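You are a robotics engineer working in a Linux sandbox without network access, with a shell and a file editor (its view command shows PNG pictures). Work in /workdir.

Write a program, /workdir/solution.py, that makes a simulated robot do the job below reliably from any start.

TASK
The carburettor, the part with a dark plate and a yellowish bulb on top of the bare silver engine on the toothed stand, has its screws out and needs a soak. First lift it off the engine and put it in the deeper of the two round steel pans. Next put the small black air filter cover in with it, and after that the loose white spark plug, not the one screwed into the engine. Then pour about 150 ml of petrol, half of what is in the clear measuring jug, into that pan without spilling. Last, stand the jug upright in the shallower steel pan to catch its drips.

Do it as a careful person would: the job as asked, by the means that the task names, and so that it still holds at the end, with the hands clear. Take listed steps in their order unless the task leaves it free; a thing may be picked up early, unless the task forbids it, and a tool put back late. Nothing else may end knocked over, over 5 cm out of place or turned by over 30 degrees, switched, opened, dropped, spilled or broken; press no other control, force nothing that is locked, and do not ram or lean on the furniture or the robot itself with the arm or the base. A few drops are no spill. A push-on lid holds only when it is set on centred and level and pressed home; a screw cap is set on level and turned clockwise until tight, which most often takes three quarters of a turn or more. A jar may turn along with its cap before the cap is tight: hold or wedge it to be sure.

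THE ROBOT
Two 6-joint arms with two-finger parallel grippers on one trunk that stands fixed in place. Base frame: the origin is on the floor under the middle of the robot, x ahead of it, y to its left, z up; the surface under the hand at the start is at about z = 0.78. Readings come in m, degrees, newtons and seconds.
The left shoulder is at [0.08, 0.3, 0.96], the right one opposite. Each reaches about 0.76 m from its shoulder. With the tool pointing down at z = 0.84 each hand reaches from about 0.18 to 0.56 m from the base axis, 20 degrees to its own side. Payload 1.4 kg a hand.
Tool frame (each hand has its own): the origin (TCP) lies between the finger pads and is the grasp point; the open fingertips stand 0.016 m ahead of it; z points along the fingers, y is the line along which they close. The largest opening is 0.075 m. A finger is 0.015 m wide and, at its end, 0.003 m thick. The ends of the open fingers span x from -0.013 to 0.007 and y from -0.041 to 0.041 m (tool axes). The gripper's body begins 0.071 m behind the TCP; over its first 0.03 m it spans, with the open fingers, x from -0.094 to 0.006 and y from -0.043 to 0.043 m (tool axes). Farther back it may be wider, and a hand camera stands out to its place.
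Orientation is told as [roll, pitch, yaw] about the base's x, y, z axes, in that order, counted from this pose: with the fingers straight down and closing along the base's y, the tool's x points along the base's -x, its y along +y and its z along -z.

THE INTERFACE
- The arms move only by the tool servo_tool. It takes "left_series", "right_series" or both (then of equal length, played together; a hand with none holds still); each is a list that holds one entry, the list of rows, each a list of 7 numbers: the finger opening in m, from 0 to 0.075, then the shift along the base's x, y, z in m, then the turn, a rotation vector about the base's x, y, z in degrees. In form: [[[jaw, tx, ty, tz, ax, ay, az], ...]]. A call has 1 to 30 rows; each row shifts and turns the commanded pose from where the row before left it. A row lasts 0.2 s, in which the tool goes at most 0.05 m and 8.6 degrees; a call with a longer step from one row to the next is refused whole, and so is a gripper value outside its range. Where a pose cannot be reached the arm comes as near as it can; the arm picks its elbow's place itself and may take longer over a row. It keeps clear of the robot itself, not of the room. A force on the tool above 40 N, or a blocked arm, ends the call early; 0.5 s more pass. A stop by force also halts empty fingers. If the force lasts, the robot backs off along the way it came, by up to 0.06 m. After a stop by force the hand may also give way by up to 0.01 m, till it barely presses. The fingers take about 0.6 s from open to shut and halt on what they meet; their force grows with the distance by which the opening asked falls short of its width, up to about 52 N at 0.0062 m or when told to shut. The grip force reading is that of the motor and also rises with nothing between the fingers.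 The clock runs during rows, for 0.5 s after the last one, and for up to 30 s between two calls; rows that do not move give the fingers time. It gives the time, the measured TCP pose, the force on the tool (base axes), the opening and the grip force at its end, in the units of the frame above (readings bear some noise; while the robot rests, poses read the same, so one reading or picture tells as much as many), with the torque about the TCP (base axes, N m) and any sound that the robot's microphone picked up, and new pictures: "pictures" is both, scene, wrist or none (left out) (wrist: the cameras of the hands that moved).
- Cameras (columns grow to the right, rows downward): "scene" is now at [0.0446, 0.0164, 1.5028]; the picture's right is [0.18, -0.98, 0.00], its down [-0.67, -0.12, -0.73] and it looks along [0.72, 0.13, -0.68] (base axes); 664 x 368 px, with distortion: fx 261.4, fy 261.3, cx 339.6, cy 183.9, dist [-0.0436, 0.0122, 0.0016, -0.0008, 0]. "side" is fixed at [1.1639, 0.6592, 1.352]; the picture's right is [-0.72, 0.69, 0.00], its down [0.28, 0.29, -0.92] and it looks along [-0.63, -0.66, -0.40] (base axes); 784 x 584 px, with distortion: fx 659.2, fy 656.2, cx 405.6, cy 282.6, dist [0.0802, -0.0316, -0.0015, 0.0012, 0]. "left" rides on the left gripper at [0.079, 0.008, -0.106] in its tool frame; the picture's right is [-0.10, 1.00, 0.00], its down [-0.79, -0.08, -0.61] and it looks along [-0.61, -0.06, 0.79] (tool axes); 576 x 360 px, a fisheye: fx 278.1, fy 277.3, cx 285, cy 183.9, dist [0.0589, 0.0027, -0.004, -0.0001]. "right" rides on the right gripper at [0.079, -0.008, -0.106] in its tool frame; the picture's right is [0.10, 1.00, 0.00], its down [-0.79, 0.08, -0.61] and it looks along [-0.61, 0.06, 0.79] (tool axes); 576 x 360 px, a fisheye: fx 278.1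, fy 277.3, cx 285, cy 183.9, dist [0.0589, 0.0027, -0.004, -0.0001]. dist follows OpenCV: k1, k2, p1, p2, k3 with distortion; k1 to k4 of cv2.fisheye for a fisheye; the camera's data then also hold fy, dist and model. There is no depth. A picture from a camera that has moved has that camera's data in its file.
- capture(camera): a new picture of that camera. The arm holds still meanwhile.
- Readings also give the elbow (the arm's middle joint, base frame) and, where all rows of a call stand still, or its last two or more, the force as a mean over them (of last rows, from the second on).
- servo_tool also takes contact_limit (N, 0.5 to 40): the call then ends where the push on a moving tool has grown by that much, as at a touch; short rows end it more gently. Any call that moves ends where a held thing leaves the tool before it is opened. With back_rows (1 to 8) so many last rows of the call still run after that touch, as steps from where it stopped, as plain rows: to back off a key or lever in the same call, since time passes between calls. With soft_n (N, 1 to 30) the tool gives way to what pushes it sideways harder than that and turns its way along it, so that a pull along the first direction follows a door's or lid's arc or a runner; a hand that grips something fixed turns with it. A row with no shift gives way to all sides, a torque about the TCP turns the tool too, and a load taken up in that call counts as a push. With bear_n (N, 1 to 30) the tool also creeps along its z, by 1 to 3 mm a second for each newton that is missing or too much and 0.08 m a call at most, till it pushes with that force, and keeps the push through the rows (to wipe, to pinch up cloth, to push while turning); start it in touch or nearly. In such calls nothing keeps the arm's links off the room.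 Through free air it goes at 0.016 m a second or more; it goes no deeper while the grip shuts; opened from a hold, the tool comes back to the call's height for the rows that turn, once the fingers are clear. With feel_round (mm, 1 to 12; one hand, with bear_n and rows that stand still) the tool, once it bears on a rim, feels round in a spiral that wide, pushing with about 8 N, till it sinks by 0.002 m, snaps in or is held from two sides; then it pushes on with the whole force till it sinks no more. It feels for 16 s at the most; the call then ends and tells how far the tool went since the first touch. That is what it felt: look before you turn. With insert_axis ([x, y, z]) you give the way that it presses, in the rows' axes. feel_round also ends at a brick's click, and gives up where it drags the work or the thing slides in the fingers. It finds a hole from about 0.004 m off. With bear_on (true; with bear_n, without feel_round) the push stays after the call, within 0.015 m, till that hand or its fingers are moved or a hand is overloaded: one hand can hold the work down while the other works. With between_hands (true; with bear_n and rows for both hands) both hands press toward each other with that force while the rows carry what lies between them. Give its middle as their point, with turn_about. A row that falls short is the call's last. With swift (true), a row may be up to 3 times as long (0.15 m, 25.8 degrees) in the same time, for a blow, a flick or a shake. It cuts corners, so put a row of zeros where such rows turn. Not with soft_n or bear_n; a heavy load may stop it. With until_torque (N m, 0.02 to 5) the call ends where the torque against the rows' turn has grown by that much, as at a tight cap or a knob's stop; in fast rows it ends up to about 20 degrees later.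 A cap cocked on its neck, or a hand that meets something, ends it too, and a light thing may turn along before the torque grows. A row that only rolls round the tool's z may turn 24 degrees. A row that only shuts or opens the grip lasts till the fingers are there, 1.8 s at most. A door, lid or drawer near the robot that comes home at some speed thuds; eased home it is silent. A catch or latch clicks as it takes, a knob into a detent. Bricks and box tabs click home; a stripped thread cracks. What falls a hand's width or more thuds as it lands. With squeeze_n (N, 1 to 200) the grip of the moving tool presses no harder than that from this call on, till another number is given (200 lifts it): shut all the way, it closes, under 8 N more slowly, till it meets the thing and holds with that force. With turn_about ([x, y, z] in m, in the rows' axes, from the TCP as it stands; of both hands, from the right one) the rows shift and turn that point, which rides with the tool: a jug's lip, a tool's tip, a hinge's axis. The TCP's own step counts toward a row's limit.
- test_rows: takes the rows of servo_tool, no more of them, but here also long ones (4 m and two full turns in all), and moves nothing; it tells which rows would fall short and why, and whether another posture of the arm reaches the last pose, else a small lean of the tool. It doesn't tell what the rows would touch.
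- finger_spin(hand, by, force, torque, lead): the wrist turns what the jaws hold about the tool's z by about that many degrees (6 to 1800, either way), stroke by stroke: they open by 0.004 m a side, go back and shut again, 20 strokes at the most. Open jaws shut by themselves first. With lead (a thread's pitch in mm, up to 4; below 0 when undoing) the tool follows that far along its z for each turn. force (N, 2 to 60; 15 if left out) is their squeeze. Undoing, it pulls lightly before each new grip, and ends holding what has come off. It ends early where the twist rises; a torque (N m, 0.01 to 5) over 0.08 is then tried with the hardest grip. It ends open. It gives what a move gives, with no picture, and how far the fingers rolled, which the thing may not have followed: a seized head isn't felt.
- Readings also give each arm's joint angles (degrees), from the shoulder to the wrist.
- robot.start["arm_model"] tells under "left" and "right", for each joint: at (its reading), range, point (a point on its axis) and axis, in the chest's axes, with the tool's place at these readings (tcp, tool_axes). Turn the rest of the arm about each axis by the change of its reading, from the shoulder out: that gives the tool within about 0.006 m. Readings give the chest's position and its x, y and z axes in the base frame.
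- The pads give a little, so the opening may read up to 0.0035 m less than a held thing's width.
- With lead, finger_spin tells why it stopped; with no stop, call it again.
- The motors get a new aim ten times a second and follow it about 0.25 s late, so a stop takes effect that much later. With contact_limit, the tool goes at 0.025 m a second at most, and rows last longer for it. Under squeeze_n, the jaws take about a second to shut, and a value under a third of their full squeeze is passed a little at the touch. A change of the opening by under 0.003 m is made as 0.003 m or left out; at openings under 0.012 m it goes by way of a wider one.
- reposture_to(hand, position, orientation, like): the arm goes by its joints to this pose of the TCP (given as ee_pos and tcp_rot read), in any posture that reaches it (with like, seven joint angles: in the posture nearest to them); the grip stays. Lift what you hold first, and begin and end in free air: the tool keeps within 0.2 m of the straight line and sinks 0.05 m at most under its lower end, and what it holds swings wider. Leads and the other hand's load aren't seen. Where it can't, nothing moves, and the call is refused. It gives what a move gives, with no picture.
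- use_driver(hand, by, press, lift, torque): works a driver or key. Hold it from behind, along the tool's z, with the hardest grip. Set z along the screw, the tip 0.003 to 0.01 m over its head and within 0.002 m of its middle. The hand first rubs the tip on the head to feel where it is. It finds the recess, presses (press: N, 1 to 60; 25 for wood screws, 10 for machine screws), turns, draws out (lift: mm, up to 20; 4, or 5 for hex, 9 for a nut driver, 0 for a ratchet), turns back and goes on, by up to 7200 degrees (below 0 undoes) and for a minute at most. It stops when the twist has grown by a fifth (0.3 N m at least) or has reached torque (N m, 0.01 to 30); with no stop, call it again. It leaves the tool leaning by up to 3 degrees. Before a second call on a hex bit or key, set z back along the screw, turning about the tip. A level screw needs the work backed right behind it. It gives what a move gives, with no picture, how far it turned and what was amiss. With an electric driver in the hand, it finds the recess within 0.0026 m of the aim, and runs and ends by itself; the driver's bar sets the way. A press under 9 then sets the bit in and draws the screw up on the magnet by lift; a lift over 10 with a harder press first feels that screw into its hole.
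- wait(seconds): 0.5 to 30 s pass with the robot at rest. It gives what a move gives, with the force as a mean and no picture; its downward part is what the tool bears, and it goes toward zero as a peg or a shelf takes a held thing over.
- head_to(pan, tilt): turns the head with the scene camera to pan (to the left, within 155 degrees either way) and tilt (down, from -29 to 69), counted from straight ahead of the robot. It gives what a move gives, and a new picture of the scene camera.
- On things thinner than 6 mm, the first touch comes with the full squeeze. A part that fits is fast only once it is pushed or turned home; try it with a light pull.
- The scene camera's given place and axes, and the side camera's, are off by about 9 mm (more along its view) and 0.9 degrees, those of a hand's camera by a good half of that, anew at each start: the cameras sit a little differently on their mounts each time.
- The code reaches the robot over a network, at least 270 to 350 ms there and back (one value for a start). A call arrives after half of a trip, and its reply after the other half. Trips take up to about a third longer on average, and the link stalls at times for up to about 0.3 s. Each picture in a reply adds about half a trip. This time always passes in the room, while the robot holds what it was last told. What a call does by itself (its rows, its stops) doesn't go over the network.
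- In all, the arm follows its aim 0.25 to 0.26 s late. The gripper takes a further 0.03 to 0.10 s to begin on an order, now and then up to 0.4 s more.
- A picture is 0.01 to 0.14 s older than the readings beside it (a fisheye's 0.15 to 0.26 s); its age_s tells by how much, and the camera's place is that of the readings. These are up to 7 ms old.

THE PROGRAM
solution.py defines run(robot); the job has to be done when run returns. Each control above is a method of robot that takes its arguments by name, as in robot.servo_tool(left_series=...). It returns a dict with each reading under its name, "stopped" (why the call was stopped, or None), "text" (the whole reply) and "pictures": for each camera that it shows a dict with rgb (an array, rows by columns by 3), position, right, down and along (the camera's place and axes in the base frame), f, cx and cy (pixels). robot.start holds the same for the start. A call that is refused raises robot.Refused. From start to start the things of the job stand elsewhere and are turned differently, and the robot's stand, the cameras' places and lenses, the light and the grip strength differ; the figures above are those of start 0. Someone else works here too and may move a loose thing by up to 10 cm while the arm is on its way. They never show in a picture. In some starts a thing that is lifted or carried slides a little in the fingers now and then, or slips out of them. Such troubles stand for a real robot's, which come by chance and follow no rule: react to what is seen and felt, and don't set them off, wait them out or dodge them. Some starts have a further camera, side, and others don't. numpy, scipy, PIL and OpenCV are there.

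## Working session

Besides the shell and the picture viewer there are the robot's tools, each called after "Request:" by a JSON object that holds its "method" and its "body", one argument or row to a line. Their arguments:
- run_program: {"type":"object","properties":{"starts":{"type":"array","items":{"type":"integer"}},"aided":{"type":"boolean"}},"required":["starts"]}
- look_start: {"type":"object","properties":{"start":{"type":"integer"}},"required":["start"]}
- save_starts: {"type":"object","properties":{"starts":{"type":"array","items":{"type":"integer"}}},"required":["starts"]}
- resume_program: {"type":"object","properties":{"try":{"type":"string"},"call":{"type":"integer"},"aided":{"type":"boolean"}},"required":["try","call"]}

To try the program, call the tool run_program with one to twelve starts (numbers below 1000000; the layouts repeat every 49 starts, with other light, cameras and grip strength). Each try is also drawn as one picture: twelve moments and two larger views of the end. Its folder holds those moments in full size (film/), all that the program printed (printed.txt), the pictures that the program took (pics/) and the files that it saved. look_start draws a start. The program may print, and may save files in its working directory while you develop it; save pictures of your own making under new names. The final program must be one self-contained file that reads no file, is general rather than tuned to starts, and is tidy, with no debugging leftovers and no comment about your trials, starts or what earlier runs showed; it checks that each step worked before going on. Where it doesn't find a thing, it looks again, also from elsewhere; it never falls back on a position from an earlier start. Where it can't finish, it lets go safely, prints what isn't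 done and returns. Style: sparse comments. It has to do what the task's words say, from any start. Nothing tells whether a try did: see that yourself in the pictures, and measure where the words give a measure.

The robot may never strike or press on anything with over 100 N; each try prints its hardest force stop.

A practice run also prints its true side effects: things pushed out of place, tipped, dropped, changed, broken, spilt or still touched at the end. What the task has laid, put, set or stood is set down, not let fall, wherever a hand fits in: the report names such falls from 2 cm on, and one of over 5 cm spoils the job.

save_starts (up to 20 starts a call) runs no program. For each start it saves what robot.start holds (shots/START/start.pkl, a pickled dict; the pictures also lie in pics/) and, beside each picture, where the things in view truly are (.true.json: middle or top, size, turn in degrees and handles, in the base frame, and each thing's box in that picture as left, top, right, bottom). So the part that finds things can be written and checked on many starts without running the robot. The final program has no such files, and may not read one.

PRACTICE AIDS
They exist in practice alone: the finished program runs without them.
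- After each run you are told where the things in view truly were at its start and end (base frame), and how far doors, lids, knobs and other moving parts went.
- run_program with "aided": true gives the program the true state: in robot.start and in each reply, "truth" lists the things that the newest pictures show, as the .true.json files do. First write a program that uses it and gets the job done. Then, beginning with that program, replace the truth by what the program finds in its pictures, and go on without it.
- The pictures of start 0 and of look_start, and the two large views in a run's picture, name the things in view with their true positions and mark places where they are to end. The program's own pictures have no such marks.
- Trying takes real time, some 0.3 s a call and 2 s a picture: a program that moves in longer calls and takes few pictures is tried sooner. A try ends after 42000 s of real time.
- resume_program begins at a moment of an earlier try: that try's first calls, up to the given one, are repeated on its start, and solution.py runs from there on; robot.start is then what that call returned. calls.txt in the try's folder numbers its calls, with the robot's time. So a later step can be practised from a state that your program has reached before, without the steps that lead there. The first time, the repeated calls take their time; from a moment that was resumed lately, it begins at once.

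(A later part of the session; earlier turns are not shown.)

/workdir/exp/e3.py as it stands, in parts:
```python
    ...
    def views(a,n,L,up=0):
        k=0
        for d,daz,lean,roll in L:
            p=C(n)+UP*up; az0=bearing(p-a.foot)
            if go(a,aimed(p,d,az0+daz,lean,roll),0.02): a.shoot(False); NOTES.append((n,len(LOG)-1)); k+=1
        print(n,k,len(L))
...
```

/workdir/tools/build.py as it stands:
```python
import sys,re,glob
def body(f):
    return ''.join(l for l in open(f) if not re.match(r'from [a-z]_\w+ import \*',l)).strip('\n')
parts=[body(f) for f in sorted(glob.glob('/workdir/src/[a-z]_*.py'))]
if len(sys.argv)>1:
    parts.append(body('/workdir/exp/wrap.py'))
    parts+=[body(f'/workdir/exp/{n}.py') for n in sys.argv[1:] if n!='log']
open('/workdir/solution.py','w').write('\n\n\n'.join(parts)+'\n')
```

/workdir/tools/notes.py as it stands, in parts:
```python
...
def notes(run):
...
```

```bash
cd /workdir; cat src/c_arm.py src/d_plan.py
```

```text
from b_calib import *


class Trouble(Exception):
    """A step that went wrong."""


# pose: of the thing in the tool's axes; origin: the tool's pose when it was taken
Load = namedtuple("Load", "name points pose origin")


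class Rig:
    """The robot, its newest readings and its calibration."""

    def __init__(self, robot):
        self.robot = robot
        self.now = start = robot.start
        chest = pose(np.array(start["chest axes"]).T, start["chest position"])
        chains = {s: Kinematics(start["arm_model"][s], chest) for s in SIDES}
        self.cal = Calibration(chains, None)
        self.arms = self.left, self.right = Arm(self, "left"), Arm(self, "right")

    def call(self, name, **args):
        try:
            reply = getattr(self.robot, name)(**args)
        except self.robot.Refused as refusal:
            raise Trouble(str(refusal)) from refusal
        if "left_ee_pos" in reply:
            self.now = reply
        return reply


class Arm:
    """Moves one hand to true poses. Rows shift the command, so the sag already taken up stays taken up."""

    def __init__(self, rig, side):
        self.rig, self.side, self.cal = rig, side, rig.cal
        self.chain = rig.cal.chains[side]
        self.jaw = min(self.width, JAW)
        self.load = None
        self.own = np.zeros(6)

    def reading(self, name):
        return self.rig.now[f"{self.side}_{name}"]

    @property
    def q(self):
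        return np.radians(self.reading("joint angles"))[Kinematics.JOINTS]

    @property
    def width(self):
        return self.reading("width")

    @property
    def empty(self):
        return self.width < 0.0015

    @property
    def held(self):
        return apply(self.load.pose, self.load.points) if self.load else None

    @property
    def read(self):
        return pose(Rotation.from_euler("xyz", self.reading("tcp_rot"), degrees=True).as_matrix() @ DOWN_POSE,
                    self.reading("ee_pos"))

    @property
    def tool(self):
        return self.cal.tool_at(self.side, self.q, self.read) @ twist(self.own)

    @property
    def foot(self):
        return self.chain.points[0]

    def holds(self, name):
        return bool(self.load) and self.load.name == name

    def rows(self, start, stops, step, turn):
        rows = []
        for stop in stops:
            far, angle = gap(start, stop)
            n = max(1, math.ceil(max(far / step, angle / turn)))
            move = np.r_[stop[:3, 3] - start[:3, 3], np.degrees(rotvec(stop[:3, :3] @ start[:3, :3].T))] / n
            rows += [[self.jaw] + move.tolist()] * n
            start = stop
        return rows

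    def send(self, rows, **options):
        """Plays rows. Tells whether all of them were within reach."""
        for i in range(0, len(rows), 30):
            reply = self.rig.call("servo_tool", **{f"{self.side}_series": [rows[i:i + 30]]}, **options)
            if reply["stopped"]:
                raise Trouble(reply["stopped"])
            if self.load and self.empty:
                raise Trouble("it slipped out of the fingers")
            if any("out of reach" in key for key in reply):
                return False
        return True

    def play(self, path, step=0.035, turn=6.0):
        """Follows a list of joint readings."""
        return self.send(self.rows(self.read, self.chain.forward(path), step, turn))

    def follow(self, poses, step=0.012, turn=4.0):
        """Follows a list of true poses."""
        path = self.cal.joints_for(self.side, poses @ inv(twist(self.own)))
        if np.isnan(path).any():
            raise Trouble("out of reach")
        return self.play(path, step, turn)

    def slide(self, T, step=0.012):
        return self.follow(line(self.tool, T), step)

    def settle(self, T, budget=0.025):
        """Works off what sag and friction leave. The budget (m) keeps a blocked arm from being wound up."""
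        for _ in range(4):
            here, read = self.tool, self.read
            far, angle = gap(here, T)
            if far < 0.0015 and angle < 0.6 or budget < 0.001:
                break
            gain = min(0.9, budget / (far + 1e-6))
            budget -= gain * far
            self.send(self.rows(read, [blend(here, T, gain) @ inv(here) @ read], 0.01, 3.0))

    def arrive(self, T, step):
        """Goes the last bit to a pose at which the hand may touch something. Gives how far short it stays."""
        self.slide(T, step)
        self.settle(T, np.clip(1.4 * gap(self.tool, T)[0] - 0.001, 0.003, 0.018))
        return gap(self.tool, T)[0]

    def grip(self, opening):
        self.jaw = float(np.clip(opening, 0.0, JAW))
        self.load = None
        self.send([[self.jaw] + [0.0] * 6] * 2)

    def shoot(self):
        picture = self.rig.call("capture", camera=self.side)["pictures"][self.side]
        shot = self.cal.place(Shot(picture, self.side, self.q, self.read, self.width))
        if self.load:
            shot.hidden = [self.held]
        return shot

    def sight(self):
        """A picture, from which the hand also learns how far it is off in this posture."""
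        shot = self.shoot()
        self.cal.link(shot, 0.002, 0.016)
        if self.cal.refine(shot, give=4.0) >= 30:
            self.own = shot.own
        shot.own = self.own
        return self.cal.place(shot)
from c_arm import *


def hand_balls(opening):
    """The gripper and its camera as balls (x, y, z, radius) in tool axes."""
    balls = []
    for s in (-1, 1):
        balls += [(x, s * (opening / 2 + r), z, r) for x, z, r in (
            (0.005, 0.014, 0.002), (-0.001, 0.014, 0.002), (0.004, 0.003, 0.003), (-0.009, 0.002, 0.003),
            (0.002, -0.009, 0.005), (-0.018, -0.012, 0.005), (0.0, -0.023, 0.008), (-0.030, -0.028, 0.007),
            (-0.003, -0.041, 0.012), (-0.025, -0.046, 0.011), (-0.050, -0.048, 0.009), (-0.005, -0.060, 0.015),
            (-0.035, -0.062, 0.014), (-0.062, -0.063, 0.013), (-0.085, -0.064, 0.012))]
    balls += [(x, y, -0.084, 0.018) for x in (-0.010, -0.044, -0.078) for y in (-0.028, 0.0, 0.028)]
    balls += [(-0.044, 0, z, 0.035) for z in (-0.115, -0.145, -0.175)]
    balls += [(x, 0, -0.114, 0.011) for x in (0.0, 0.02, 0.04, 0.06)] + [(0.085, 0, -0.114, 0.022)]
    return np.array(balls)


def arm_balls(arm, q, opening=None):
    """Centres and radii of the balls of the hand, a held thing and the arm, for an array of joint readings."""
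    T, points, links = arm.cal.true_frames(arm.side, q)
    balls = hand_balls(arm.jaw if opening is None else opening)
    if arm.load:
        balls = np.vstack([balls, np.c_[arm.held, np.zeros(len(arm.load.points))]])
    centres = balls[:, :3] @ np.swapaxes(T[:, :3, :3], 1, 2) + T[:, None, :3, 3]
    outward = links[3] @ (arm.chain.axes[4] * np.sign(arm.chain.axes[4] @ arm.chain.out))
    elbow, bend, wrist = points[2:5]
    rest = [wrist + 0.06 * outward, bend + 0.02 * outward] + [bend + s * (elbow - bend) for s in np.linspace(0, 1, 6)]
    radii = np.r_[balls[:, 3], 0.043, 0.043, 0.047, 0.04, 0.04, 0.04, 0.045, 0.055]
    return np.concatenate([centres, np.stack(rest, 1)], 1), radii


def box_distance(p, low, high):
    d = np.maximum(np.asarray(low) - p, p - np.asarray(high))
    return np.linalg.norm(np.maximum(d, 0), axis=-1) + np.minimum(d.max(-1), 0)


def solid_distance(solid, p):
    """Signed distance from points to a box or a rod, or to a prism, a drum or a flared wall along z."""
    kind, a, b = solid[:3]
    if kind == "box":
        return box_distance(p, a, b)
    if kind == "prism":
        run = np.roll(a, -1, 0) - a
        out = np.c_[run[:, 1], -run[:, 0]] / np.linalg.norm(run, axis=1)[:, None]
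        side = (p[..., :2] @ out.T - (a * out).sum(1)).max(-1)
        return box_distance(np.stack([side, p[..., 2]], -1), (-1, b[0]), (0, b[1]))
    if kind != "rod":
        p = np.stack([np.hypot(p[..., 0], p[..., 1]), p[..., 2]], -1)
    if kind == "drum":
        return box_distance(p, (-a, b[0]), (a, b[1]))
    p, run = p - a, np.subtract(b, a)
    p = p - np.clip(p @ run / (run @ run), 0, 1)[..., None] * run + 1e-9
    far = np.linalg.norm(p, axis=-1)
    return far - (far / np.linalg.norm(p / solid[3], axis=-1) if np.ndim(solid[3]) else solid[3])


class World:
    """What the arms must keep clear of: each entry is a pose and solids in that pose's axes."""

    def __init__(self):
        self.edge = 0.15
        self.things = {
            "bench": (np.eye(4), [("box", (0.15, -2, 0), (3, 2, BENCH))]),
            "trunk": (np.eye(4), [("box", (-0.2, -0.42, 0.7), (0.152, 0.42, 0.91)), ("drum", 0.04, (0.8, 1.6))]
                      + [("rod", np.array([0.08, y, 0.9]), (0.08, y, 0.98), 0.033) for y in (-0.3, 0.3)])}

    def distance(self, points, skip=()):
        best = np.full(points.shape[:-1], 1.0)
        for name, (T, solids) in self.things.items():
            if name not in skip:
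                local = apply(inv(T), points)
                for solid in solids:
                    best = np.minimum(best, solid_distance(solid, local))
        return best

    def relief(self, centre, half, cell):
        """Heights of the things' tops on a square grid."""
        u = np.arange(-half, half + cell / 2, cell)
        points = np.dstack(np.meshgrid(u, u, indexing="ij") + (np.full((len(u),) * 2, 0.12),)) + centre
        for _ in range(40):
            points[..., 2] -= np.maximum(self.distance(points), 0)
        return points[..., 2]

    def lowered(self, T, points, spare=0.0, skip=()):
        """The pose to which a thing with these points sinks before it meets something."""
        for _ in range(12):
            T = shifted(T, UP * (spare - self.distance(apply(T, points), skip).min()))
        return T

    def clearance(self, arm, q, opening=None, skip=()):
        """Least gap for each row of joint readings; -1 where they are out of range."""
        q = np.atleast_2d(q)
        ok = arm.chain.room(q) > 0
        gaps = np.full(len(q), -1.0)
        if ok.any():
            centres, radii = arm_balls(arm, q[ok], opening)
            gaps[ok] = (self.distance(centres, skip) - radii).min(1)
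        return gaps

    def stopovers(self, arm, ends, count, rng):
        """Random postures on the way between two others."""
        swings = [bearing(T[:3, 3] - arm.foot) for T in arm.chain.forward(ends)]
        share = rng.uniform(-0.15, 1.15, count)
        swing = swings[0] + share * (swings[1] - swings[0]) + rng.normal(0, 6, count)
        far, high = rng.uniform(0.16, 0.55, count), BENCH + 0.06 + 0.38 * rng.random(count) ** 1.7
        q = arm.chain.solve(np.array([pose(tool_axes(s, lean), arm.foot * (1, 1, 0) + heading(s) * r + UP * z)
                                      for s, r, z, lean in zip(swing, far, high, rng.uniform(-10, 55, count))]))
        share = np.clip(share + rng.normal(0, 0.4, count), 0, 1)[:, None]
        q[:, 4:] = (ends[0] + share * (ends[1] - ends[0]))[:, 4:]
        near = ends[rng.integers(2, size=count // 8)] + rng.normal(0, 0.13, (count // 8, 6))
        return np.vstack([q, near])

    def route(self, arm, goal, margin=0.03):
        """Joint readings that lead the arm round the things to the goal, or None. A load is kept low."""
        ends = np.array([np.clip(arm.q, arm.chain.low + 0.01, arm.chain.high - 0.01), goal])
        weights = np.array([0.4, 0.4, 0.35, 0.22, 0.18, 0.08])
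        end_gaps = np.minimum(self.clearance(arm, ends), margin) - 0.002

        def leg(a, b):
            n = max(1, math.ceil(np.linalg.norm((b - a) * weights) / 0.015))
            return a + (b - a) * np.arange(1, n + 1)[:, None] / n

        def free(qs):
            near = np.linalg.norm((qs[:, None] - ends) * weights, axis=-1)
            return self.clearance(arm, qs) >= np.minimum((end_gaps + 0.15 * near).min(1), margin)

        if arm.chain.room(ends[1]) <= 0:
            return None
        if free(leg(*ends)).all():
            return leg(*ends)
        rng = np.random.default_rng(0)
        for count in (1500, 3000):
            nodes = self.stopovers(arm, ends, count, rng)
            nodes = np.vstack([ends, nodes[free(nodes) & (arm.chain.room(nodes) > 4)]])
            span = np.linalg.norm((nodes[:, None] - nodes) * weights, axis=-1)
            x, _, z = arm.chain.forward(nodes)[:, :3, 3].T
            brink = np.maximum(self.edge + 0.03 + 0.6 * (z - BENCH) - x, 0)
            toll = 1 + bool(arm.load) * (150 * (z - BENCH) ** 2 + 100 * brink)
            close = span <= np.sort(span, 1)[:, min(20, len(nodes) - 1), None]
            cost = (close | close.T) * (span + 0.01) * (toll + toll[:, None])
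            known = set()
            for _ in range(300):
                before = csgraph.dijkstra(cost, indices=0, return_predecessors=True)[1]
                if before[1] < 0:
                    break
                stops = [1]
                while stops[0]:
                    stops.insert(0, before[stops[0]])
                for a, b in set(zip(stops, stops[1:])) - known:
                    if free(leg(nodes[a], nodes[b])).all():
                        known.add((a, b))
                    else:
                        cost[a, b] = cost[b, a] = 0
                if known.issuperset(zip(stops, stops[1:])):
                    path = []
                    while len(stops) > 1:
                        k = max(k for k in range(1, len(stops)) if (k <= 2 or not arm.load)
                                and free(leg(*nodes[stops][[0, k]])).all())
                        path += list(leg(*nodes[stops][[0, k]])) + [nodes[stops[k]]]
                        stops = stops[k:]
                    return np.array(path[:-1])
        return None

    def choose(self, arm, options, opening=None, touch=(), room=4, least=0.002):
        """Of (cost, poses, result), the cheapest that the arm can do. It may come right up to what it may touch."""
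        best = (np.inf, None)
        if options:
            q = arm.cal.joints_for(arm.side, [poses for _, poses, _ in options])
            rooms = arm.chain.room(q).min(1)
            costs = np.array([cost for cost, _, _ in options]) + 0.5 * np.maximum(0, 20 - rooms)
            others = set(self.things) - set(touch)
            for k in np.argsort(costs):
                if costs[k] > best[0]:
                    break
                if rooms[k] > room and self.clearance(arm, q[k], opening, others).min() > -0.001:
                    free = self.clearance(arm, q[k], opening, touch).min()
                    cost = costs[k] + 400 * max(0, least + 0.018 - free)
                    if free > least and cost < best[0]:
                        best = (cost, options[k][2])
        return best[1]


def aimed(point, far, azimuth, lean, roll=0.0):
    """The tool's pose from which its camera sees the point just past the fingertips."""
    R = tool_axes(azimuth, lean, roll)
    return pose(R, point - R @ (np.array([0.08, 0, -0.106]) + far * np.array([-0.39, 0, 0.92])))


def back(T, far):
    return T @ pose(p=(0, 0, -far))
```

```bash
cd /workdir; python tools/build.py; awk 'length>120' solution.py | wc -l; python tools/unused.py; cat tools/notes.py; cat tools/idstat.py; ls runs/023_start115 runs/023_start116; cat runs/023_start115/printed.txt | head -30; cat runs/023_start116/printed.txt | head -30
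```

```text
0
from data import *
from h_job import *
import g_scene
cv2.setNumThreads(1)
Note=namedtuple('Note','what name views T things before out')
def notes(run):
    log=logio.load(run); out=[]
    for w,n,V,T,pre,bef,o in pickle.load(open(f'/workdir/runs/{run}/notes.pkl','rb')):
        vs=[]
        for d in V:
            v=object.__new__(Shot if 'side' in d else View); v.__dict__.update(d); v.rgb=list(log[v.i][2]['pictures'].values())[0]['rgb']; v.links=None; v.name=w
            if 'mask' not in d:
                v.mask=np.ones((v.h,v.w),np.uint8)
                if d.get('balls'): v.hide(*zip(*d['balls']))
            vs.append(v)
        out.append(Note(w,n,vs,T,pre,bef,o))
    head=next(v for N in out for v in N.views if not v.fisheye)
    ov=View(next(o for n,k,o in log if n=='head_to')['pictures']['scene'])
    st=log[0][2]; c=Frozen({h:Kinematics(st['arm_model'][h],pose(np.array(st['chest axes']).T,st['chest position'])) for h in SIDES},ov)
    D=inv(head.told)@head.pose; c.head=np.r_[rotvec(D[:3,:3]),D[:3,3]]; c.log=log
    return c,out
class Frozen(Calibration):
    def place(s,v):
        if not isinstance(v,Shot): return super().place(v)
        if not hasattr(v,'base'): v.base=v.tool@inv(twist(v.own)); v.mnt=inv(v.tool)@v.pose
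        v.tool=v.base@twist(v.own); v.pose=v.tool@v.mnt; return v
def scene_of(N):
    sc=Scene(None)
    sc.note('carb',N.things['engine']@ON_ENGINE); sc.before={n:None for n in N.before}; sc.things.pop('carb')
    for n,T in N.things.items():
        if n in KINDS: sc.things[n]=(T,KINDS[n].shape.solids)
    return sc
CEN={'carb':(0,0,0.0185),'cover':(0,0,0.0133),'plug':(0,0,0),'tin':(0,0,0.0285),'dish':(0,0,0.0205),'jug':(0.0155,0,0.072)}
def err(n,T,v): return ((apply(T,CEN[n])-v.truth[NAMES[n]]['centre'])*1e3).round().astype(int)
def runs(p): return sorted(os.path.basename(d) for d in glob.glob(f'/workdir/runs/{p}_start*'))
import glob,re,sys,collections
import numpy as np
S=collections.defaultdict(list)
for no in sys.argv[1:]:
  for f in sorted(glob.glob(f'/workdir/runs/{no}_start*/diag.txt')):
    handled=set()
    for l in open(f):
        m=re.search(r'(in_hand|dropping) (\w+)',l)
        if m: handled.add(m.group(2))
        m=re.search(r'identify (\w+) (\d) (\S+) err (\S+) yaw (\S+)',l)
        if m:
            e=np.linalg.norm([float(x) for x in m.group(4).split(',')]); n=m.group(1)
            S[n,n in handled and n!='jug',e<20].append((float(m.group(3)),re.search(r'(\d+)_start(\d+)',f).group(2)))
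for k in sorted(S):
    v=sorted(S[k]); print(k[0],'handled' if k[1] else 'fresh','TRUE' if k[2] else 'false',len(v),'median',v[len(v)//2][0],' '.join(f'{a}({b})' for a,b in (v[:6] if k[2] else v[-6:])))
runs/023_start115:
calls.txt
diag.txt
film
film.png
img0.pkl
img1.pkl
img2.pkl
log.pkl
notes.pkl
pics
printed.txt
solution.py

runs/023_start116:
calls.txt
diag.txt
film
film.png
img0.pkl
img1.pkl
img2.pkl
img3.pkl
log.pkl
notes.pkl
pics
printed.txt
solution.py
{'only': 'parts', 'cover_at': 50, 'plug_at': 50}
Trouble: the air filter cover has been moved
Trouble: DEV DROP
Trouble: DEV DROP
Done; poured about 0 of 0 ml.
cpu 225 real 1330
{'only': 'parts', 'carb_at': 80, 'cover_at': 95}
Trouble: DEV DROP
Trouble: no way to grip the carburettor
Trouble: no way to grip the carburettor
Trouble: no way to grip the carburettor
Trouble: no way to grip the carburettor
Trouble: no way to grip the carburettor
Not done (no way to grip the carburettor): put the carburettor in the deep pan; put the air filter cover in the deep pan; put the spark plug in the deep pan; pour the petrol; stand the jug in the shallow pan
cpu 623 real 2171
```

```bash
cd /workdir; cat tools/build.py; cat exp/diag.py 2>/dev/null | head -120; ls exp tools
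```

```text
import sys,re,glob
def body(f):
    return ''.join(l for l in open(f) if not re.match(r'from [a-z]_\w+ import \*',l)).strip('\n')
parts=[body(f) for f in sorted(glob.glob('/workdir/src/[a-z]_*.py'))]
if len(sys.argv)>1:
    parts.append(body('/workdir/exp/wrap.py'))
    parts+=[body(f'/workdir/exp/{n}.py') for n in sys.argv[1:] if n!='log']
open('/workdir/solution.py','w').write('\n\n\n'.join(parts)+'\n')
NAMES={'carb':'carburettor','cover':'air filter cover','plug':'new spark plug','tin':'steel wash tin','dish':'screw dish','jug':'measuring jug'}
def say(*a):
    with open('diag.txt','a') as f: print(f'[{len(LOG)-1}]',*a,file=f)
def err(n,T):
    t=TRUTH.get(NAMES[n])
    if t is None or T is None: return ''
    c=apply(T,{'carb':(0,0,0.0185),'cover':(0,0,0.0133),'plug':(0,0,0),'tin':(0,0,0.0285),'dish':(0,0,0.0205),'jug':(0.0155,0,0.072)}[n])
    d=(c-t['centre'])*1e3; y=wrap(bearing(T[:3,2 if n=='plug' else 0])-t['yaw']) if n not in('tin','dish') else 0
    return f"err {d[0]:.0f},{d[1]:.0f},{d[2]:.0f} yaw {y:.0f} tilt {math.degrees(math.acos(np.clip(T[2,2],-1,1))):.0f}/{t['tilt']:.0f}"
_vi=View.__init__
def _init(s,p):
    _vi(s,p); s.i=len(LOG)-1; s.truth=dict(TRUTH)
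View.__init__=_init
def bare(v): return {k:x for k,x in v.__dict__.items() if k not in('rgb','links') and (k!='mask' or not v.fisheye)}
def spy(owner,name,after):
    get,put=(owner.__getitem__,owner.__setitem__) if isinstance(owner,dict) else (lambda n:getattr(owner,n),lambda n,f:setattr(owner,n,f))
    f=get(name)
    def g(*a,**k):
        t=time.process_time(); pre={n:x[0] for n,x in JOB[0].scene.things.items() if x[1]}; out='raised'
        try:
            out=f(*a,**k); return out
        finally: after(out,time.process_time()-t,pre,*a,**k)
    put(name,g)
JOB=[None]; _ji=Job.__init__
def _jinit(s,r): _ji(s,r); JOB[0]=s
Job.__init__=_jinit
def _n(shape): return next(n for n,k in KINDS.items() if k.shape is shape)
def a_id(out,t,pre,sc,n,views,head,guess):
    NOTES.append(('identify',n,[bare(v) for v in views+[head]],guess,pre,list(sc.before),out)); say('identify',n,len(views),f'{out[0]:.2f}',err(n,out[1]),'guess',err(n,guess),f'{t:.0f}s')
spy(Scene,'identify',a_id)
def a_tr(out,t,pre,sc,n,shot,head):
    NOTES.append(('track',n,[bare(shot),bare(head)],None,pre,list(sc.before),(out,sc.where(n)))); say('track',n,out,'was',err(n,pre[n]),'now',err(n,sc.where(n)),f'{t:.0f}s')
spy(Scene,'track',a_tr)
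def a_ih(out,t,pre,shape,shots,H,roll=3):
    n=_n(shape); NOTES.append(('in_hand',n,[bare(v) for v in shots],H,pre,[],out)); say('in_hand',n,'was',err(n,shots[-1].tool@H),'now',err(n,shots[-1].tool@out),f'w {shots[-1].opening} {t:.0f}s')
spy(globals(),'in_hand',a_ih)
def a_pe(out,t,pre,shots,H,e):
    NOTES.append(('petrol','jug',[bare(v) for v in shots],H,pre,[],out)); say('petrol',f'{out[0]:.2f} {out[1]:.0f} {t:.0f}s',{k:v for k,v in TRUTH.get(NAMES['jug'],{}).items() if k not in('name','centre','size','yaw','box','handles','foot_top_z')})
spy(globals(),'petrol_in',a_pe)
_rel=Worker.release
def _release(s,arm,o):
    n=arm.load.name; _rel(s,arm,o); say('release',n,((s.scene.middle(n)-s.scene.where('dish' if n=='jug' else 'tin')[:3,3])*1e3).round())
Worker.release=_release
_fit=fit
def fit(shape,views,T,shift,turn,*a,**k):
    import sys
    out=_fit(shape,views,T,shift,turn,*a,**k); who=sys._getframe(1).f_code.co_name
    if who in('lies_in_tin','jug_in_dish'):
        n=_n(shape); NOTES.append(('after',n,[bare(v) for v in views],T,{n:x[0] for n,x in JOB[0].scene.things.items() if x[1]},[],out)); say('after',n,len(views),f'{out[0]:.2f}','was',err(n,T),'now',err(n,out[1]))
    return out
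_print=print
def print(*a,**k):
    _print(*a,**k)
    if 'file' not in k: say(*a)
exp:
base.py
common.py
diag.py
drop.py
dry.py
e1.py
e2.py
e3.py
e4.py
e5.py
e6.py
e7.py
e8.py
wrap.py

tools:
build.py
data.py
dev.py
f1.py
f2.py
fake.py
fitmodel.py
g1.py
g2.py
gload.py
grips.py
gset.py
gtest.py
h1.py
hd.py
hv.py
idstat.py
inh.py
lay.py
learn.py
logio.py
ls.py
mkexp.sh
mkmap.py
mont.py
notes.py
p1.py
p2.py
p3.py
p4.py
p5.py
p6.py
par.sh
pmont.py
prep.py
pure.py
s1.py
s2.py
s3.py
s4.py
s5.py
s6.py
shapes.py
sim.py
sub.py
tball.py
tcal.py
tik.py
tips.py
tips2.py
tops.py
tr.py
unused.py
wet.py
wristcal.py
```

```bash
cd /workdir; cat runs/023_start115/diag.txt | cut -c1-150; echo; cat runs/023_start116/diag.txt | cut -c1-150 | head -24; ls runs/023_start115/pics | tail -22
```

```text
[-1] {'only': 'parts', 'cover_at': 50, 'plug_at': 50}
[48] identify tin 3 0.50 err 2,2,-0 yaw 0 tilt 1/0 guess err 1,1,-1 yaw 0 tilt 0/0 1s
[58] identify carb 3 0.36 err -6,4,1 yaw -0 tilt 1/0 guess err -3,1,1 yaw -3 tilt 0/0 2s
[63] track carb False was err -6,4,1 yaw -0 tilt 1/0 now err -3,1,-1 yaw 0 tilt 1/0 1s
[67] track carb False was err -3,1,-1 yaw 0 tilt 1/0 now err -0,-2,-2 yaw -0 tilt 1/0 1s
[74] in_hand carb was err -2,-0,-2 yaw -1 tilt 3/2 now err -2,-1,-1 yaw -2 tilt 2/2 w 0.0589 1s
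[79] in_hand carb was err -1,-0,1 yaw -2 tilt 1/0 now err -1,-1,1 yaw -2 tilt 1/0 w 0.0589 1s
[80] track tin False was err 2,2,-0 yaw 0 tilt 1/0 now err 2,2,-0 yaw 0 tilt 0/0 1s
[86] release carb [-14.  -2.  24.]
[91] after carb 2 0.42 was err -1,-4,3 yaw -3 tilt 0/0 now err -2,2,-1 yaw 0 tilt 2/0
[101] identify cover 3 0.64 err 0,2,0 yaw -1 tilt 0/0 guess err -2,4,0 yaw -3 tilt 0/0 1s
[107] track cover True was err -77,-5,0 yaw -9 tilt 0/0 now err 1,1,-0 yaw 0 tilt 0/0 1s
[107] Trouble: the air filter cover has been moved
[120] identify cover 3 0.61 err 0,2,0 yaw -1 tilt 0/0 guess err -3,-1,0 yaw -179 tilt 0/0 1s
[131] track cover False was err 0,2,0 yaw -1 tilt 0/0 now err 1,1,-0 yaw 0 tilt 0/0 1s
[135] track cover False was err 1,1,-0 yaw 0 tilt 0/0 now err 1,0,-0 yaw 0 tilt 1/0 1s
[146] in_hand cover was err 2,1,-0 yaw 1 tilt 3/2 now err 2,2,0 yaw 1 tilt 2/2 w 0.0592 1s
[151] dropping cover [ 0.434 -0.039  0.939]
[152] Trouble: DEV DROP
[166] identify tin 3 0.41 err 2,2,-0 yaw 0 tilt 0/0 guess err 1,1,-1 yaw 0 tilt 0/0 1s
[177] identify cover 3 0.22 err 4,33,-46 yaw -97 tilt 138/132 guess err 31,0,-40 yaw -27 tilt 90/132 6s
[187] identify cover 3 0.21 err 20,19,-40 yaw -41 tilt 96/132 guess err 31,0,-40 yaw -27 tilt 90/132 6s
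[195] identify cover 3 0.18 err -162,516,-43 yaw -120 tilt 130/132 guess err -141,549,-25 yaw 21 tilt 90/132 7s
[202] identify cover 3 0.10 err 145,398,-37 yaw 156 tilt 107/132 guess err 175,417,-28 yaw -135 tilt 105/132 6s
[212] identify cover 3 0.21 err 21,22,-39 yaw 4 tilt 90/132 guess err 31,-4,-40 yaw -27 tilt 90/132 5s
[220] identify cover 2 0.21 err 183,244,-22 yaw 43 tilt 125/132 guess err 217,245,-28 yaw -159 tilt 105/132 4s
[228] identify cover 3 0.09 err 156,383,-47 yaw -64 tilt 14/132 guess err 193,398,-54 yaw 27 tilt 180/132 5s
[238] identify cover 3 0.26 err 4,-6,-2 yaw 93 tilt 138/132 guess err 1,2,-11 yaw -141 tilt 180/132 8s
[248] identify cover 3 0.12 err 150,391,-47 yaw -168 tilt 149/132 guess err 184,418,-46 yaw 15 tilt 138/132 5s
[251] identify cover 1 0.09 err 269,267,-19 yaw -48 tilt 91/132 guess err 284,288,-46 yaw -165 tilt 138/132 3s
[261] identify plug 3 0.45 err -0,2,1 yaw -1 tilt 90/90 guess err -2,0,1 yaw -15 tilt 90/90 1s
[267] track plug False was err -0,2,1 yaw -1 tilt 90/90 now err -0,2,1 yaw -1 tilt 90/90 1s
[274] track plug False was err -0,2,1 yaw -1 tilt 90/90 now err -0,2,1 yaw -1 tilt 90/90 1s
[285] dropping plug [ 0.433 -0.068  0.913]
[286] Trouble: DEV DROP
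[301] identify tin 3 0.48 err 2,3,-0 yaw 0 tilt 0/0 guess err 1,1,-1 yaw 0 tilt 0/0 1s
[312] identify plug 3 0.22 err -13,-10,27 yaw 88 tilt 67/103 guess err -28,6,50 yaw 109 tilt 90/103 2s
[322] identify plug 3 0.25 err -11,-9,22 yaw 91 tilt 90/103 guess err -28,6,50 yaw 109 tilt 90/103 3s
[328] identify plug 3 0.24 err 56,-30,6 yaw 133 tilt 86/103 guess err 48,-60,-2 yaw 139 tilt 90/103 3s
[337] identify plug 3 0.10 err -134,341,2 yaw 169 tilt 60/103 guess err -100,338,-2 yaw -131 tilt 90/103 2s
[337] Done; poured about 0 of 0 ml.
[339] cpu 225 real 1330

[-1] {'only': 'parts', 'carb_at': 80, 'cover_at': 95}
[48] identify tin 3 0.52 err 2,1,-0 yaw 0 tilt 0/0 guess err 1,3,-1 yaw 0 tilt 0/0 1s
[58] identify carb 3 0.37 err -7,0,1 yaw 1 tilt 1/0 guess err -5,2,1 yaw -3 tilt 0/0 2s
[63] track carb False was err -7,0,1 yaw 1 tilt 1/0 now err -3,0,-1 yaw 1 tilt 1/0 1s
[70] track carb False was err -3,0,-1 yaw 1 tilt 1/0 now err -1,-2,-2 yaw 1 tilt 1/0 1s
[78] in_hand carb was err -1,-2,-1 yaw 1 tilt 3/2 now err -2,-3,-1 yaw -0 tilt 3/2 w 0.0586 1s
[79] dropping carb [ 0.408 -0.063  0.912]
[80] Trouble: DEV DROP
[94] identify tin 3 0.55 err 2,1,-1 yaw 0 tilt 0/0 guess err 0,3,-1 yaw 0 tilt 0/0 1s
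[105] identify carb 3 0.27 err -2,-2,0 yaw 0 tilt 1/0 guess err -3,-2,0 yaw 0 tilt 0/0 14s
[115] identify carb 3 0.26 err -2,-3,0 yaw 0 tilt 1/0 guess err -3,-2,0 yaw 0 tilt 0/0 15s
[121] identify carb 3 0.00 err -57,5,59 yaw -143 tilt 82/0 guess err -71,-143,22 yaw 104 tilt 103/0 17s
[128] identify carb 2 0.05 err 322,428,0 yaw -149 tilt 180/0 guess err 297,406,14 yaw 58 tilt 74/0 11s
[128] Trouble: no way to grip the carburettor
[141] identify tin 3 0.54 err 2,1,-0 yaw 0 tilt 0/0 guess err 0,3,-1 yaw 0 tilt 0/0 1s
[152] identify carb 3 0.26 err -2,-3,0 yaw -0 tilt 0/0 guess err -3,-2,0 yaw 0 tilt 0/0 14s
[162] identify carb 3 0.26 err -2,-3,0 yaw -0 tilt 1/0 guess err -3,-2,0 yaw 0 tilt 0/0 14s
[168] identify carb 3 -0.02 err -71,-15,21 yaw -142 tilt 69/0 guess err -71,-143,22 yaw 104 tilt 103/0 17s
[175] identify carb 2 0.15 err 358,744,20 yaw 11 tilt 150/0 guess err 297,406,14 yaw 58 tilt 74/0 9s
[181] identify carb 3 -0.07 err 168,723,22 yaw -137 tilt 109/0 guess err 358,744,20 yaw 11 tilt 150/0 13s
[181] Trouble: no way to grip the carburettor
[194] identify tin 3 0.54 err 2,1,-0 yaw 0 tilt 0/0 guess err 0,3,-1 yaw 0 tilt 0/0 1s
[205] identify carb 3 0.26 err -2,-2,0 yaw -0 tilt 1/0 guess err -3,-2,0 yaw 0 tilt 0/0 13s
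[215] identify carb 3 0.26 err -2,-2,-0 yaw 1 tilt 1/0 guess err -3,-2,0 yaw 0 tilt 0/0 13s
353_right.json
353_right.png
356_scene.json
356_scene.png
359_right.json
359_right.png
361_right.json
361_right.png
363_right.json
363_right.png
365_right.json
365_right.png
367_right.json
367_right.png
369_right.json
369_right.png
375_left.json
375_left.png
377_left.json
377_left.png
379_left.json
379_left.png
```

```bash
cd /workdir; cat src/e_fit.py | sed -n 1,300p
```

```text
from d_plan import *
# Kinds of marks: any edge, a step in brightness, a step in yellowness, red print.
EDGE, LIGHT, WARM, RED = range(4)
BINS = 8
YELLOW = np.float32([-3.2, 7.2, -4.0])


def ring(r, z, at=(0, 0), n=32):
    a = np.linspace(0, 2 * np.pi, n + 1)
    return np.c_[at[0] + r * np.cos(a), at[1] + r * np.sin(a), np.full(n + 1, z)]


def loop(corners, z):
    return np.array([(x, y, z) for x, y in list(corners) + [corners[0]]])


def square(half, step):
    u = np.arange(-round(half / step), round(half / step) + 1) * step
    return np.stack(np.meshgrid(u, u, [0.0]), -1).reshape(-1, 3)


def corners_of(solid):
    kind, a, b = solid[:3]
    if kind == "box":
        return np.stack(np.meshgrid(*zip(a, b)), -1).reshape(-1, 3)
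    if kind == "prism":
        return np.vstack([loop(a, z) for z in b])
    if kind == "drum":
        return np.vstack([ring(a, z) for z in b])
    if kind == "wall":
        return np.vstack([ring(r + solid[3], z) for r, z in (a, b)])
    ball = np.vstack([ring(math.cos(t), math.sin(t), n=12) for t in np.linspace(-1.4, 1.4, 7)]) * solid[3]
    return np.vstack([ball + a, ball + b])


def thinned(points, cell):
    return points[np.unique(np.round(points / cell).astype(int), axis=0, return_index=True)[1]]


def facing(direction):
    z = unit(direction)
    x = unit(np.cross(z, UP if abs(z[2]) < 0.999 else (1, 0, 0)))
    return np.array([x, np.cross(z, x), z]).T


def in_sight(distance, points, eye, depth):
    rays = eye - points
    rays /= np.linalg.norm(rays, axis=1)[:, None]
    steps = np.arange(0.0, min(depth, np.linalg.norm(eye - points.mean(0)) - 0.03), 0.0035)
    return distance(points[:, None] + rays[:, None] * steps[:, None]).min(1, initial=1) > -0.001


class Shape:
    """A thing's solids, and the marks that their outlines and its painted or creased lines leave in a picture."""

    def __init__(self, parts, lines=(), clear=False):
        self.solids = [solid for solid, _ in parts]
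        self.parts = [(corners_of(solid), marks) for solid, marks in parts]
        self.lines = [(np.array(points, float), marks) for points, marks in lines]
        self.clear = clear
        points = np.vstack([p for p, _ in self.parts])
        self.hull = points[ConvexHull(points).vertices]
        self.middle = (points.min(0) + points.max(0)) / 2
        self.radius = np.linalg.norm(points - self.middle, axis=1).max()

    def distance(self, points):
        return np.min([solid_distance(solid, points) for solid in self.solids], 0)

    @functools.cache
    def skin(self, cell):
        """Points all over the surface."""
        spans = [np.arange(a, b + 0.001, 0.002) for a, b in zip(self.hull.min(0), self.hull.max(0))]
        points = np.stack(np.meshgrid(*spans), -1).reshape(-1, 3)
        return thinned(np.vstack([self.hull, points[np.abs(self.distance(points)) < 0.001]]), cell)

    def marks(self, eye, spacing):
        """Rows of point, tangent, kind and weight, as seen from the eye; all in the thing's axes."""
        axes = facing(self.middle - eye)

        def flat(points):
            local = (points - eye) @ axes
            return local[:, :2] / local[:, 2:] * np.linalg.norm(self.middle - eye)

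        curves = list(self.lines)
        for points, marks in self.parts:
            order = cv2.convexHull(flat(points).astype(np.float32) * 1000, clockwise=True, returnPoints=False)[:, 0]
            curves.append((points[np.r_[order, order[0]]], marks))
        rows = []
        for points, marks in curves:
            run = np.r_[0, np.cumsum(np.linalg.norm(np.diff(flat(points), axis=0), axis=1) + 1e-9)]
            n = max(min(len(points), 10), round(run[-1] / spacing))
            at = np.interp((np.arange(n) + 0.5) / n * run[-1], run, np.arange(len(run)))
            along = np.diff(points, axis=0)[at.astype(int)]
            spots = points[at.astype(int)] + along * (at % 1)[:, None]
            rows += [np.c_[spots, along, np.full(n, kind), np.full(n, weight * run[-1] / n)]
                     for kind, weight in marks.items()]
        rows = np.vstack(rows)
        return rows[in_sight(self.distance, rows[:, :3], eye, 0.001 if self.clear else 1.6 * self.radius)]


def edge_filters():
    y, x = np.mgrid[-6:7, -6:7].astype(np.float32)
    for a in np.arange(BINS) * np.pi / BINS:
        along, across = x * math.cos(a) + y * math.sin(a), x * math.sin(a) - y * math.cos(a)
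        kernel = across * np.exp(-along ** 2 / 12.5 - across ** 2 / 2)
        yield 2 * kernel / np.abs(kernel).sum()


def blurred(image, sigma):
    if sigma > 3:
        size = (2 * round(sigma * 1.2) + 1,) * 2
        return cv2.blur(cv2.blur(image, size), size)
    return cv2.GaussianBlur(image, (0, 0), sigma)


class Patch:
    """The part of a picture that shows a ball of space, as maps of the marks found there."""

    def __init__(self, view, centre, radius, cell=0.0007):
        self.view = view
        self.far = np.linalg.norm(centre - view.eye)
        self.axes = facing(centre - view.eye)
        wide = math.tan(math.asin(min(radius / self.far, 0.8)))
        self.f = min(1.2 * view.f[0], self.far / cell, 170 / wide)
        self.half = int(wide * self.f) + 6
        u = np.arange(-self.half, self.half + 1) / self.f
        px = view.project(np.dstack(np.meshgrid(u, u) + (np.ones((len(u),) * 2),)) @ self.axes.T + view.eye)
        self.valid = view.inside(px) * sample(view.clear(), px, cv2.INTER_NEAREST).astype(np.float32)
        rgb = blurred(view.rgb, 0.5 * view.f[0] / self.f) if self.f < 0.8 * view.f[0] else view.rgb
        self.rgb = sample(rgb, px, cv2.INTER_CUBIC)
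        self.log = np.log(self.rgb + np.float32(14))
        self.grey = self.log.mean(2)
        edges = np.abs([cv2.filter2D(self.grey, -1, kernel) for kernel in edge_filters()]) * self.valid
        strongest = edges.max(0)
        edges *= (edges / (strongest + 1e-6)) ** 2
        self.edges = np.tanh(edges / (0.02 + 1.5 * blurred(strongest, 3)))
        self.cache = {}

    def maps(self, kind, slack):
        if (kind, slack) in self.cache:
            return self.cache[kind, slack]
        r = slack * self.f / self.far
        if kind in (LIGHT, WARM):
            sigma = max(0.8 * r, 1.0)
            level = blurred(self.grey / 0.4 if kind == LIGHT else self.log @ YELLOW, sigma)
            gy, gx = np.float32(2.5 * sigma) * np.array(np.gradient(level))
            maps = [np.tanh(gx * math.sin(a) - gy * math.cos(a)) for a in np.arange(BINS) * np.pi / BINS]
        else:
            maps = self.edges
            if kind == RED:
                size = 2 * round(0.003 * self.f / self.far) + 3
                red = cv2.morphologyEx(blurred(self.log[..., 0] - self.log[..., 1], 1.0), cv2.MORPH_TOPHAT,
                                       np.ones((size, size)))
                maps = [np.tanh((red / 0.08) ** 2) * self.valid]
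            disc = cv2.getStructuringElement(cv2.MORPH_ELLIPSE, (2 * round(0.5 * r) + 1,) * 2)
            maps = [blurred(cv2.dilate(m, disc), max(0.45 * r, 0.6)) for m in maps]
            maps = [1.6 * (m - blurred(m, 2 * r + 4)) for m in maps]
        self.cache[kind, slack] = np.vstack([m * self.valid for m in maps])
        return self.cache[kind, slack]

    def scorer(self, shape, T, slack, blocked=None):
        """A function that rates poses near T by the marks found, and the share of the marks in view."""
        rows = shape.marks(apply(inv(T), self.view.eye), max(shape.radius / 20, slack * shape.radius / 0.05))
        if not len(rows):
            return lambda poses: np.zeros(len(poses)), 0.0
        rows[:, 7] /= np.abs(rows[:, 7]).sum()
        if blocked is not None:
            rows[:, 7] *= in_sight(blocked, apply(T, rows[:, :3]), self.view.eye, 0.3)
        local = (apply(T, rows[:, :3]) - self.view.eye) @ self.axes
        along = rows[:, 3:6] @ T[:3, :3].T @ self.axes
        along = along[:, :2] * local[:, 2:] - local[:, :2] * along[:, 2:]
        way = np.round(np.arctan2(along[:, 1], along[:, 0]) / np.pi * BINS).astype(int) % (2 * BINS)
        kinds, size = rows[:, 6].astype(int), 2 * self.half + 1
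        weights = np.float32(rows[:, 7] * np.where((way >= BINS) & np.isin(kinds, (LIGHT, WARM)), -1, 1))
        offsets = np.float32((way % BINS) * size * (kinds != RED))
        points = np.float32(np.c_[rows[:, :3], np.ones(len(rows))].T)
        camera = np.array([[self.f, 0, self.half], [0, self.f, self.half], [0, 0, 1]]) @ inv(
            pose(self.axes, self.view.eye))[:3]

        def rate(poses):
            cameras = np.float32(camera @ poses).reshape(-1, 4)
            total = 0
            for kind in set(kinds):
                some = kinds == kind
                x, y, z = (cameras @ points[:, some]).reshape(len(poses), 3, -1).transpose(1, 0, 2)
                z = np.maximum(z, 0.01)
                total += cv2.remap(self.maps(kind, slack), x / z, np.clip(y / z, 0, size - 1) + offsets[some],
                                   cv2.INTER_LINEAR) @ weights[some]
            return total

        seen = sample(self.valid, local[:, :2] / local[:, 2:] * self.f + self.half)
        return rate, float(seen @ np.abs(weights))


def patches_of(views, centre, radius, cell=0.0007):
    return [Patch(v, centre, radius, cell) for v in views
            if v.inside(v.project(centre), -20) and unit(centre - v.eye) @ v.pose[:3, 2] > 0.4]


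def search(shape, views, poses, shifts, slack, keep=1):
    """Tries every pose at every shift. Gives the best few that differ, with their scores."""
    centre = apply(poses[0], shape.middle)
    patches = patches_of(views, centre, shape.radius + np.linalg.norm(shifts, axis=1).max() + 0.01, slack / 3)
    found = []
    for T in poses if patches else ():
        tries = np.tile(T, (len(shifts), 1, 1))
        tries[:, :3, 3] += shifts
        scores = np.mean([p.scorer(shape, T, slack)[0](tries) for p in patches], 0)
        found.append((scores.max(), tries[scores.argmax()]))
    return distinct(found, keep)


def distinct(found, keep, far=0.015, angle=35):
    best = []
    for score, T in sorted(found, key=lambda f: -f[0]):
        if len(best) < keep and all(np.greater(gap(T, other), (far, angle)).any() for _, other in best):
            best.append((score, T))
    return best


def moved(T, pivot, x):
    """The pose after each row's turn (a rotation vector about the pivot) and shift."""
    R = Rotation.from_rotvec(x[:, :3]).as_matrix()
    out = np.tile(T, (len(x), 1, 1))
    out[:, :3, :3], out[:, :3, 3] = R @ T[:3, :3], R @ (T[:3, 3] - pivot) + pivot + x[:, 3:6]
    return out


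def climb(rater, spread, rounds=3):
    """The best score and parameters, from coarse to fine. rater(x, slack) gives a score for rows near x."""
    rng, n = np.random.default_rng(0), len(spread)
    mean, cov = np.zeros(n), np.eye(n) / 3
    for slack in (0.005, 0.0025, 0.001):
        rate = rater(mean * spread, slack)
        cov = 3 * cov + 0.003 * np.eye(n)
        for count in [500] + [200] * rounds:
            z = mean + rng.normal(size=(count, n)) @ np.linalg.cholesky(cov).T
            scores = rate(z * spread)
            elite = z[np.argsort(0.003 * (z ** 2).sum(1) - scores)[:20]]
            mean, cov = elite.mean(0), 0.8 * np.cov(elite.T) + 0.2 * cov
    return float(scores.max()), mean * spread


def fit(shape, views, T, shift, turn, pivot=None, blocked=None, floor=None):
    """Moves a pose by about the given shifts (m) and turns (degrees) to where the marks agree best."""
    spread = np.r_[np.radians(np.ones(3) * turn), np.ones(3) * shift]
    centre = apply(T, shape.middle)
    patches = patches_of(views, centre, shape.radius + 2.5 * spread[3:].max() + 0.012)
    if not patches:
        return 0.0, T

    def poses(x):
        out = moved(T, centre if pivot is None else pivot, np.atleast_2d(x))
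        if floor is not None:
            out[:, 2, 3] = np.maximum(out[:, 2, 3], floor - (out[:, 2, :3] @ shape.hull.T).min(1))
        return out

    def rater(near, slack):
        rates, seen = zip(*[p.scorer(shape, poses(near)[0], slack, blocked) for p in patches])
        return lambda x: sum(rate(poses(x)) for rate in rates) / max(sum(seen), 0.4 * len(seen))

    score, best = climb(rater, spread)
    return score, poses(best)[0]


class Tint:
    """Where pictures show small round spots of one hue (logarithms of red over green and of green over blue)."""

    SIZES = 2.0 ** np.arange(0.5, 4)

    def __init__(self, views, radius, hue):
        self.views, self.radius, self.maps = views, radius, []
        for view in views:
            hues = -np.diff(np.log(blurred(view.rgb + np.float32(14), 0.8)), axis=2)
            alike = np.exp(-(((hues - np.median(hues, (0, 1)) - hue) / (0.11, 0.19)) ** 2).sum(2)) * view.clear()
            self.maps.append(np.array([blurred(alike, 0.4 * r) - blurred(alike, 1.8 * r) for r in self.SIZES]).clip(0))

    def votes(self, points):
        votes = []
        for view, maps in zip(self.views, self.maps):
            size = self.radius * view.f[0] / np.linalg.norm(points - view.eye, axis=1)
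            index = [np.interp(size, self.SIZES, range(len(maps))), *view.project(points).T[::-1]]
            votes.append(ndimage.map_coordinates(maps, index, order=1))
        return np.array(votes)

    def places(self, possible):
        """The places on which two or more pictures agree, with their scores."""
        found = []
        for view, maps in zip(self.views, self.maps):
            best = maps.max(0)
            for ray in view.rays(np.argwhere((best == cv2.dilate(best, np.ones((15, 15)))) & (best > 0.25))[:, ::-1]):
                points = view.eye + np.arange(0.1, 1.0, 0.002)[:, None] * ray
                scores = np.sort(self.votes(points), 0)[:-1].sum(0) * possible(points)
                found.append((scores.max(), pose(p=points[scores.argmax()])))
        return [(score, T[:3, 3]) for score, T in distinct(found, 4) if score > 0.1]
```

```bash
cd /workdir; cat tools/sub.py; cat tools/pmont.py; cat tools/par.sh; cat > /tmp/t1.py <<'E'
import sys; sys.path[:0]=['/workdir/tools','/workdir/src']
from notes import *
c,N=notes('023_start115')
ids=[n for n in N if n.what=='identify' and n.name=='cover']
ims=[v.rgb for v in ids[2].views[:3]]+[v.rgb for v in ids[9].views[:3]]
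m=np.vstack([np.hstack(ims[:3]),np.hstack(ims[3:])])
cv2.imwrite('/workdir/v/m.png',m[...,::-1])
E
python /tmp/t1.py
```

```text
def sub(f,a,b,n=1):
    f='/workdir/'+f; s=open(f).read(); assert s.count(a)>=1,(f,a); open(f,'w').write(s.replace(a,b) if n==0 else s.replace(a,b,n))
"""mont.py RUNDIR cam from to [step] -> v/m.png"""
import sys,glob,cv2,numpy as np,os
d,cam,a,b=sys.argv[1],sys.argv[2],int(sys.argv[3]),int(sys.argv[4]); st=int(sys.argv[5]) if len(sys.argv)>5 else 1
fs=[f for f in sorted(glob.glob(f'/workdir/runs/{d}/pics/*_{cam}.png')) if a<=int(os.path.basename(f)[:3])<=b][::st][:12]
ims=[]
for f in fs:
    im=cv2.imread(f); cv2.putText(im,os.path.basename(f)[:3],(5,20),0,0.7,(0,255,255),2); ims.append(im)
while len(ims)%3: ims.append(ims[0]*0)
cv2.imwrite('/workdir/v/m.png',np.vstack([np.hstack(ims[i:i+3]) for i in range(0,len(ims),3)])); print([os.path.basename(f)[:3] for f in fs])
#!/bin/bash
export OMP_NUM_THREADS=1 OPENBLAS_NUM_THREADS=1; f=$1; shift
python $f 0 "$@" >/tmp/o0 2>&1 & python $f 1 "$@" >/tmp/o1 2>&1; wait
if grep -q Traceback /tmp/o0 /tmp/o1; then cat /tmp/o0 /tmp/o1; else sort -k2,2 -s /tmp/o0 /tmp/o1; fi
```

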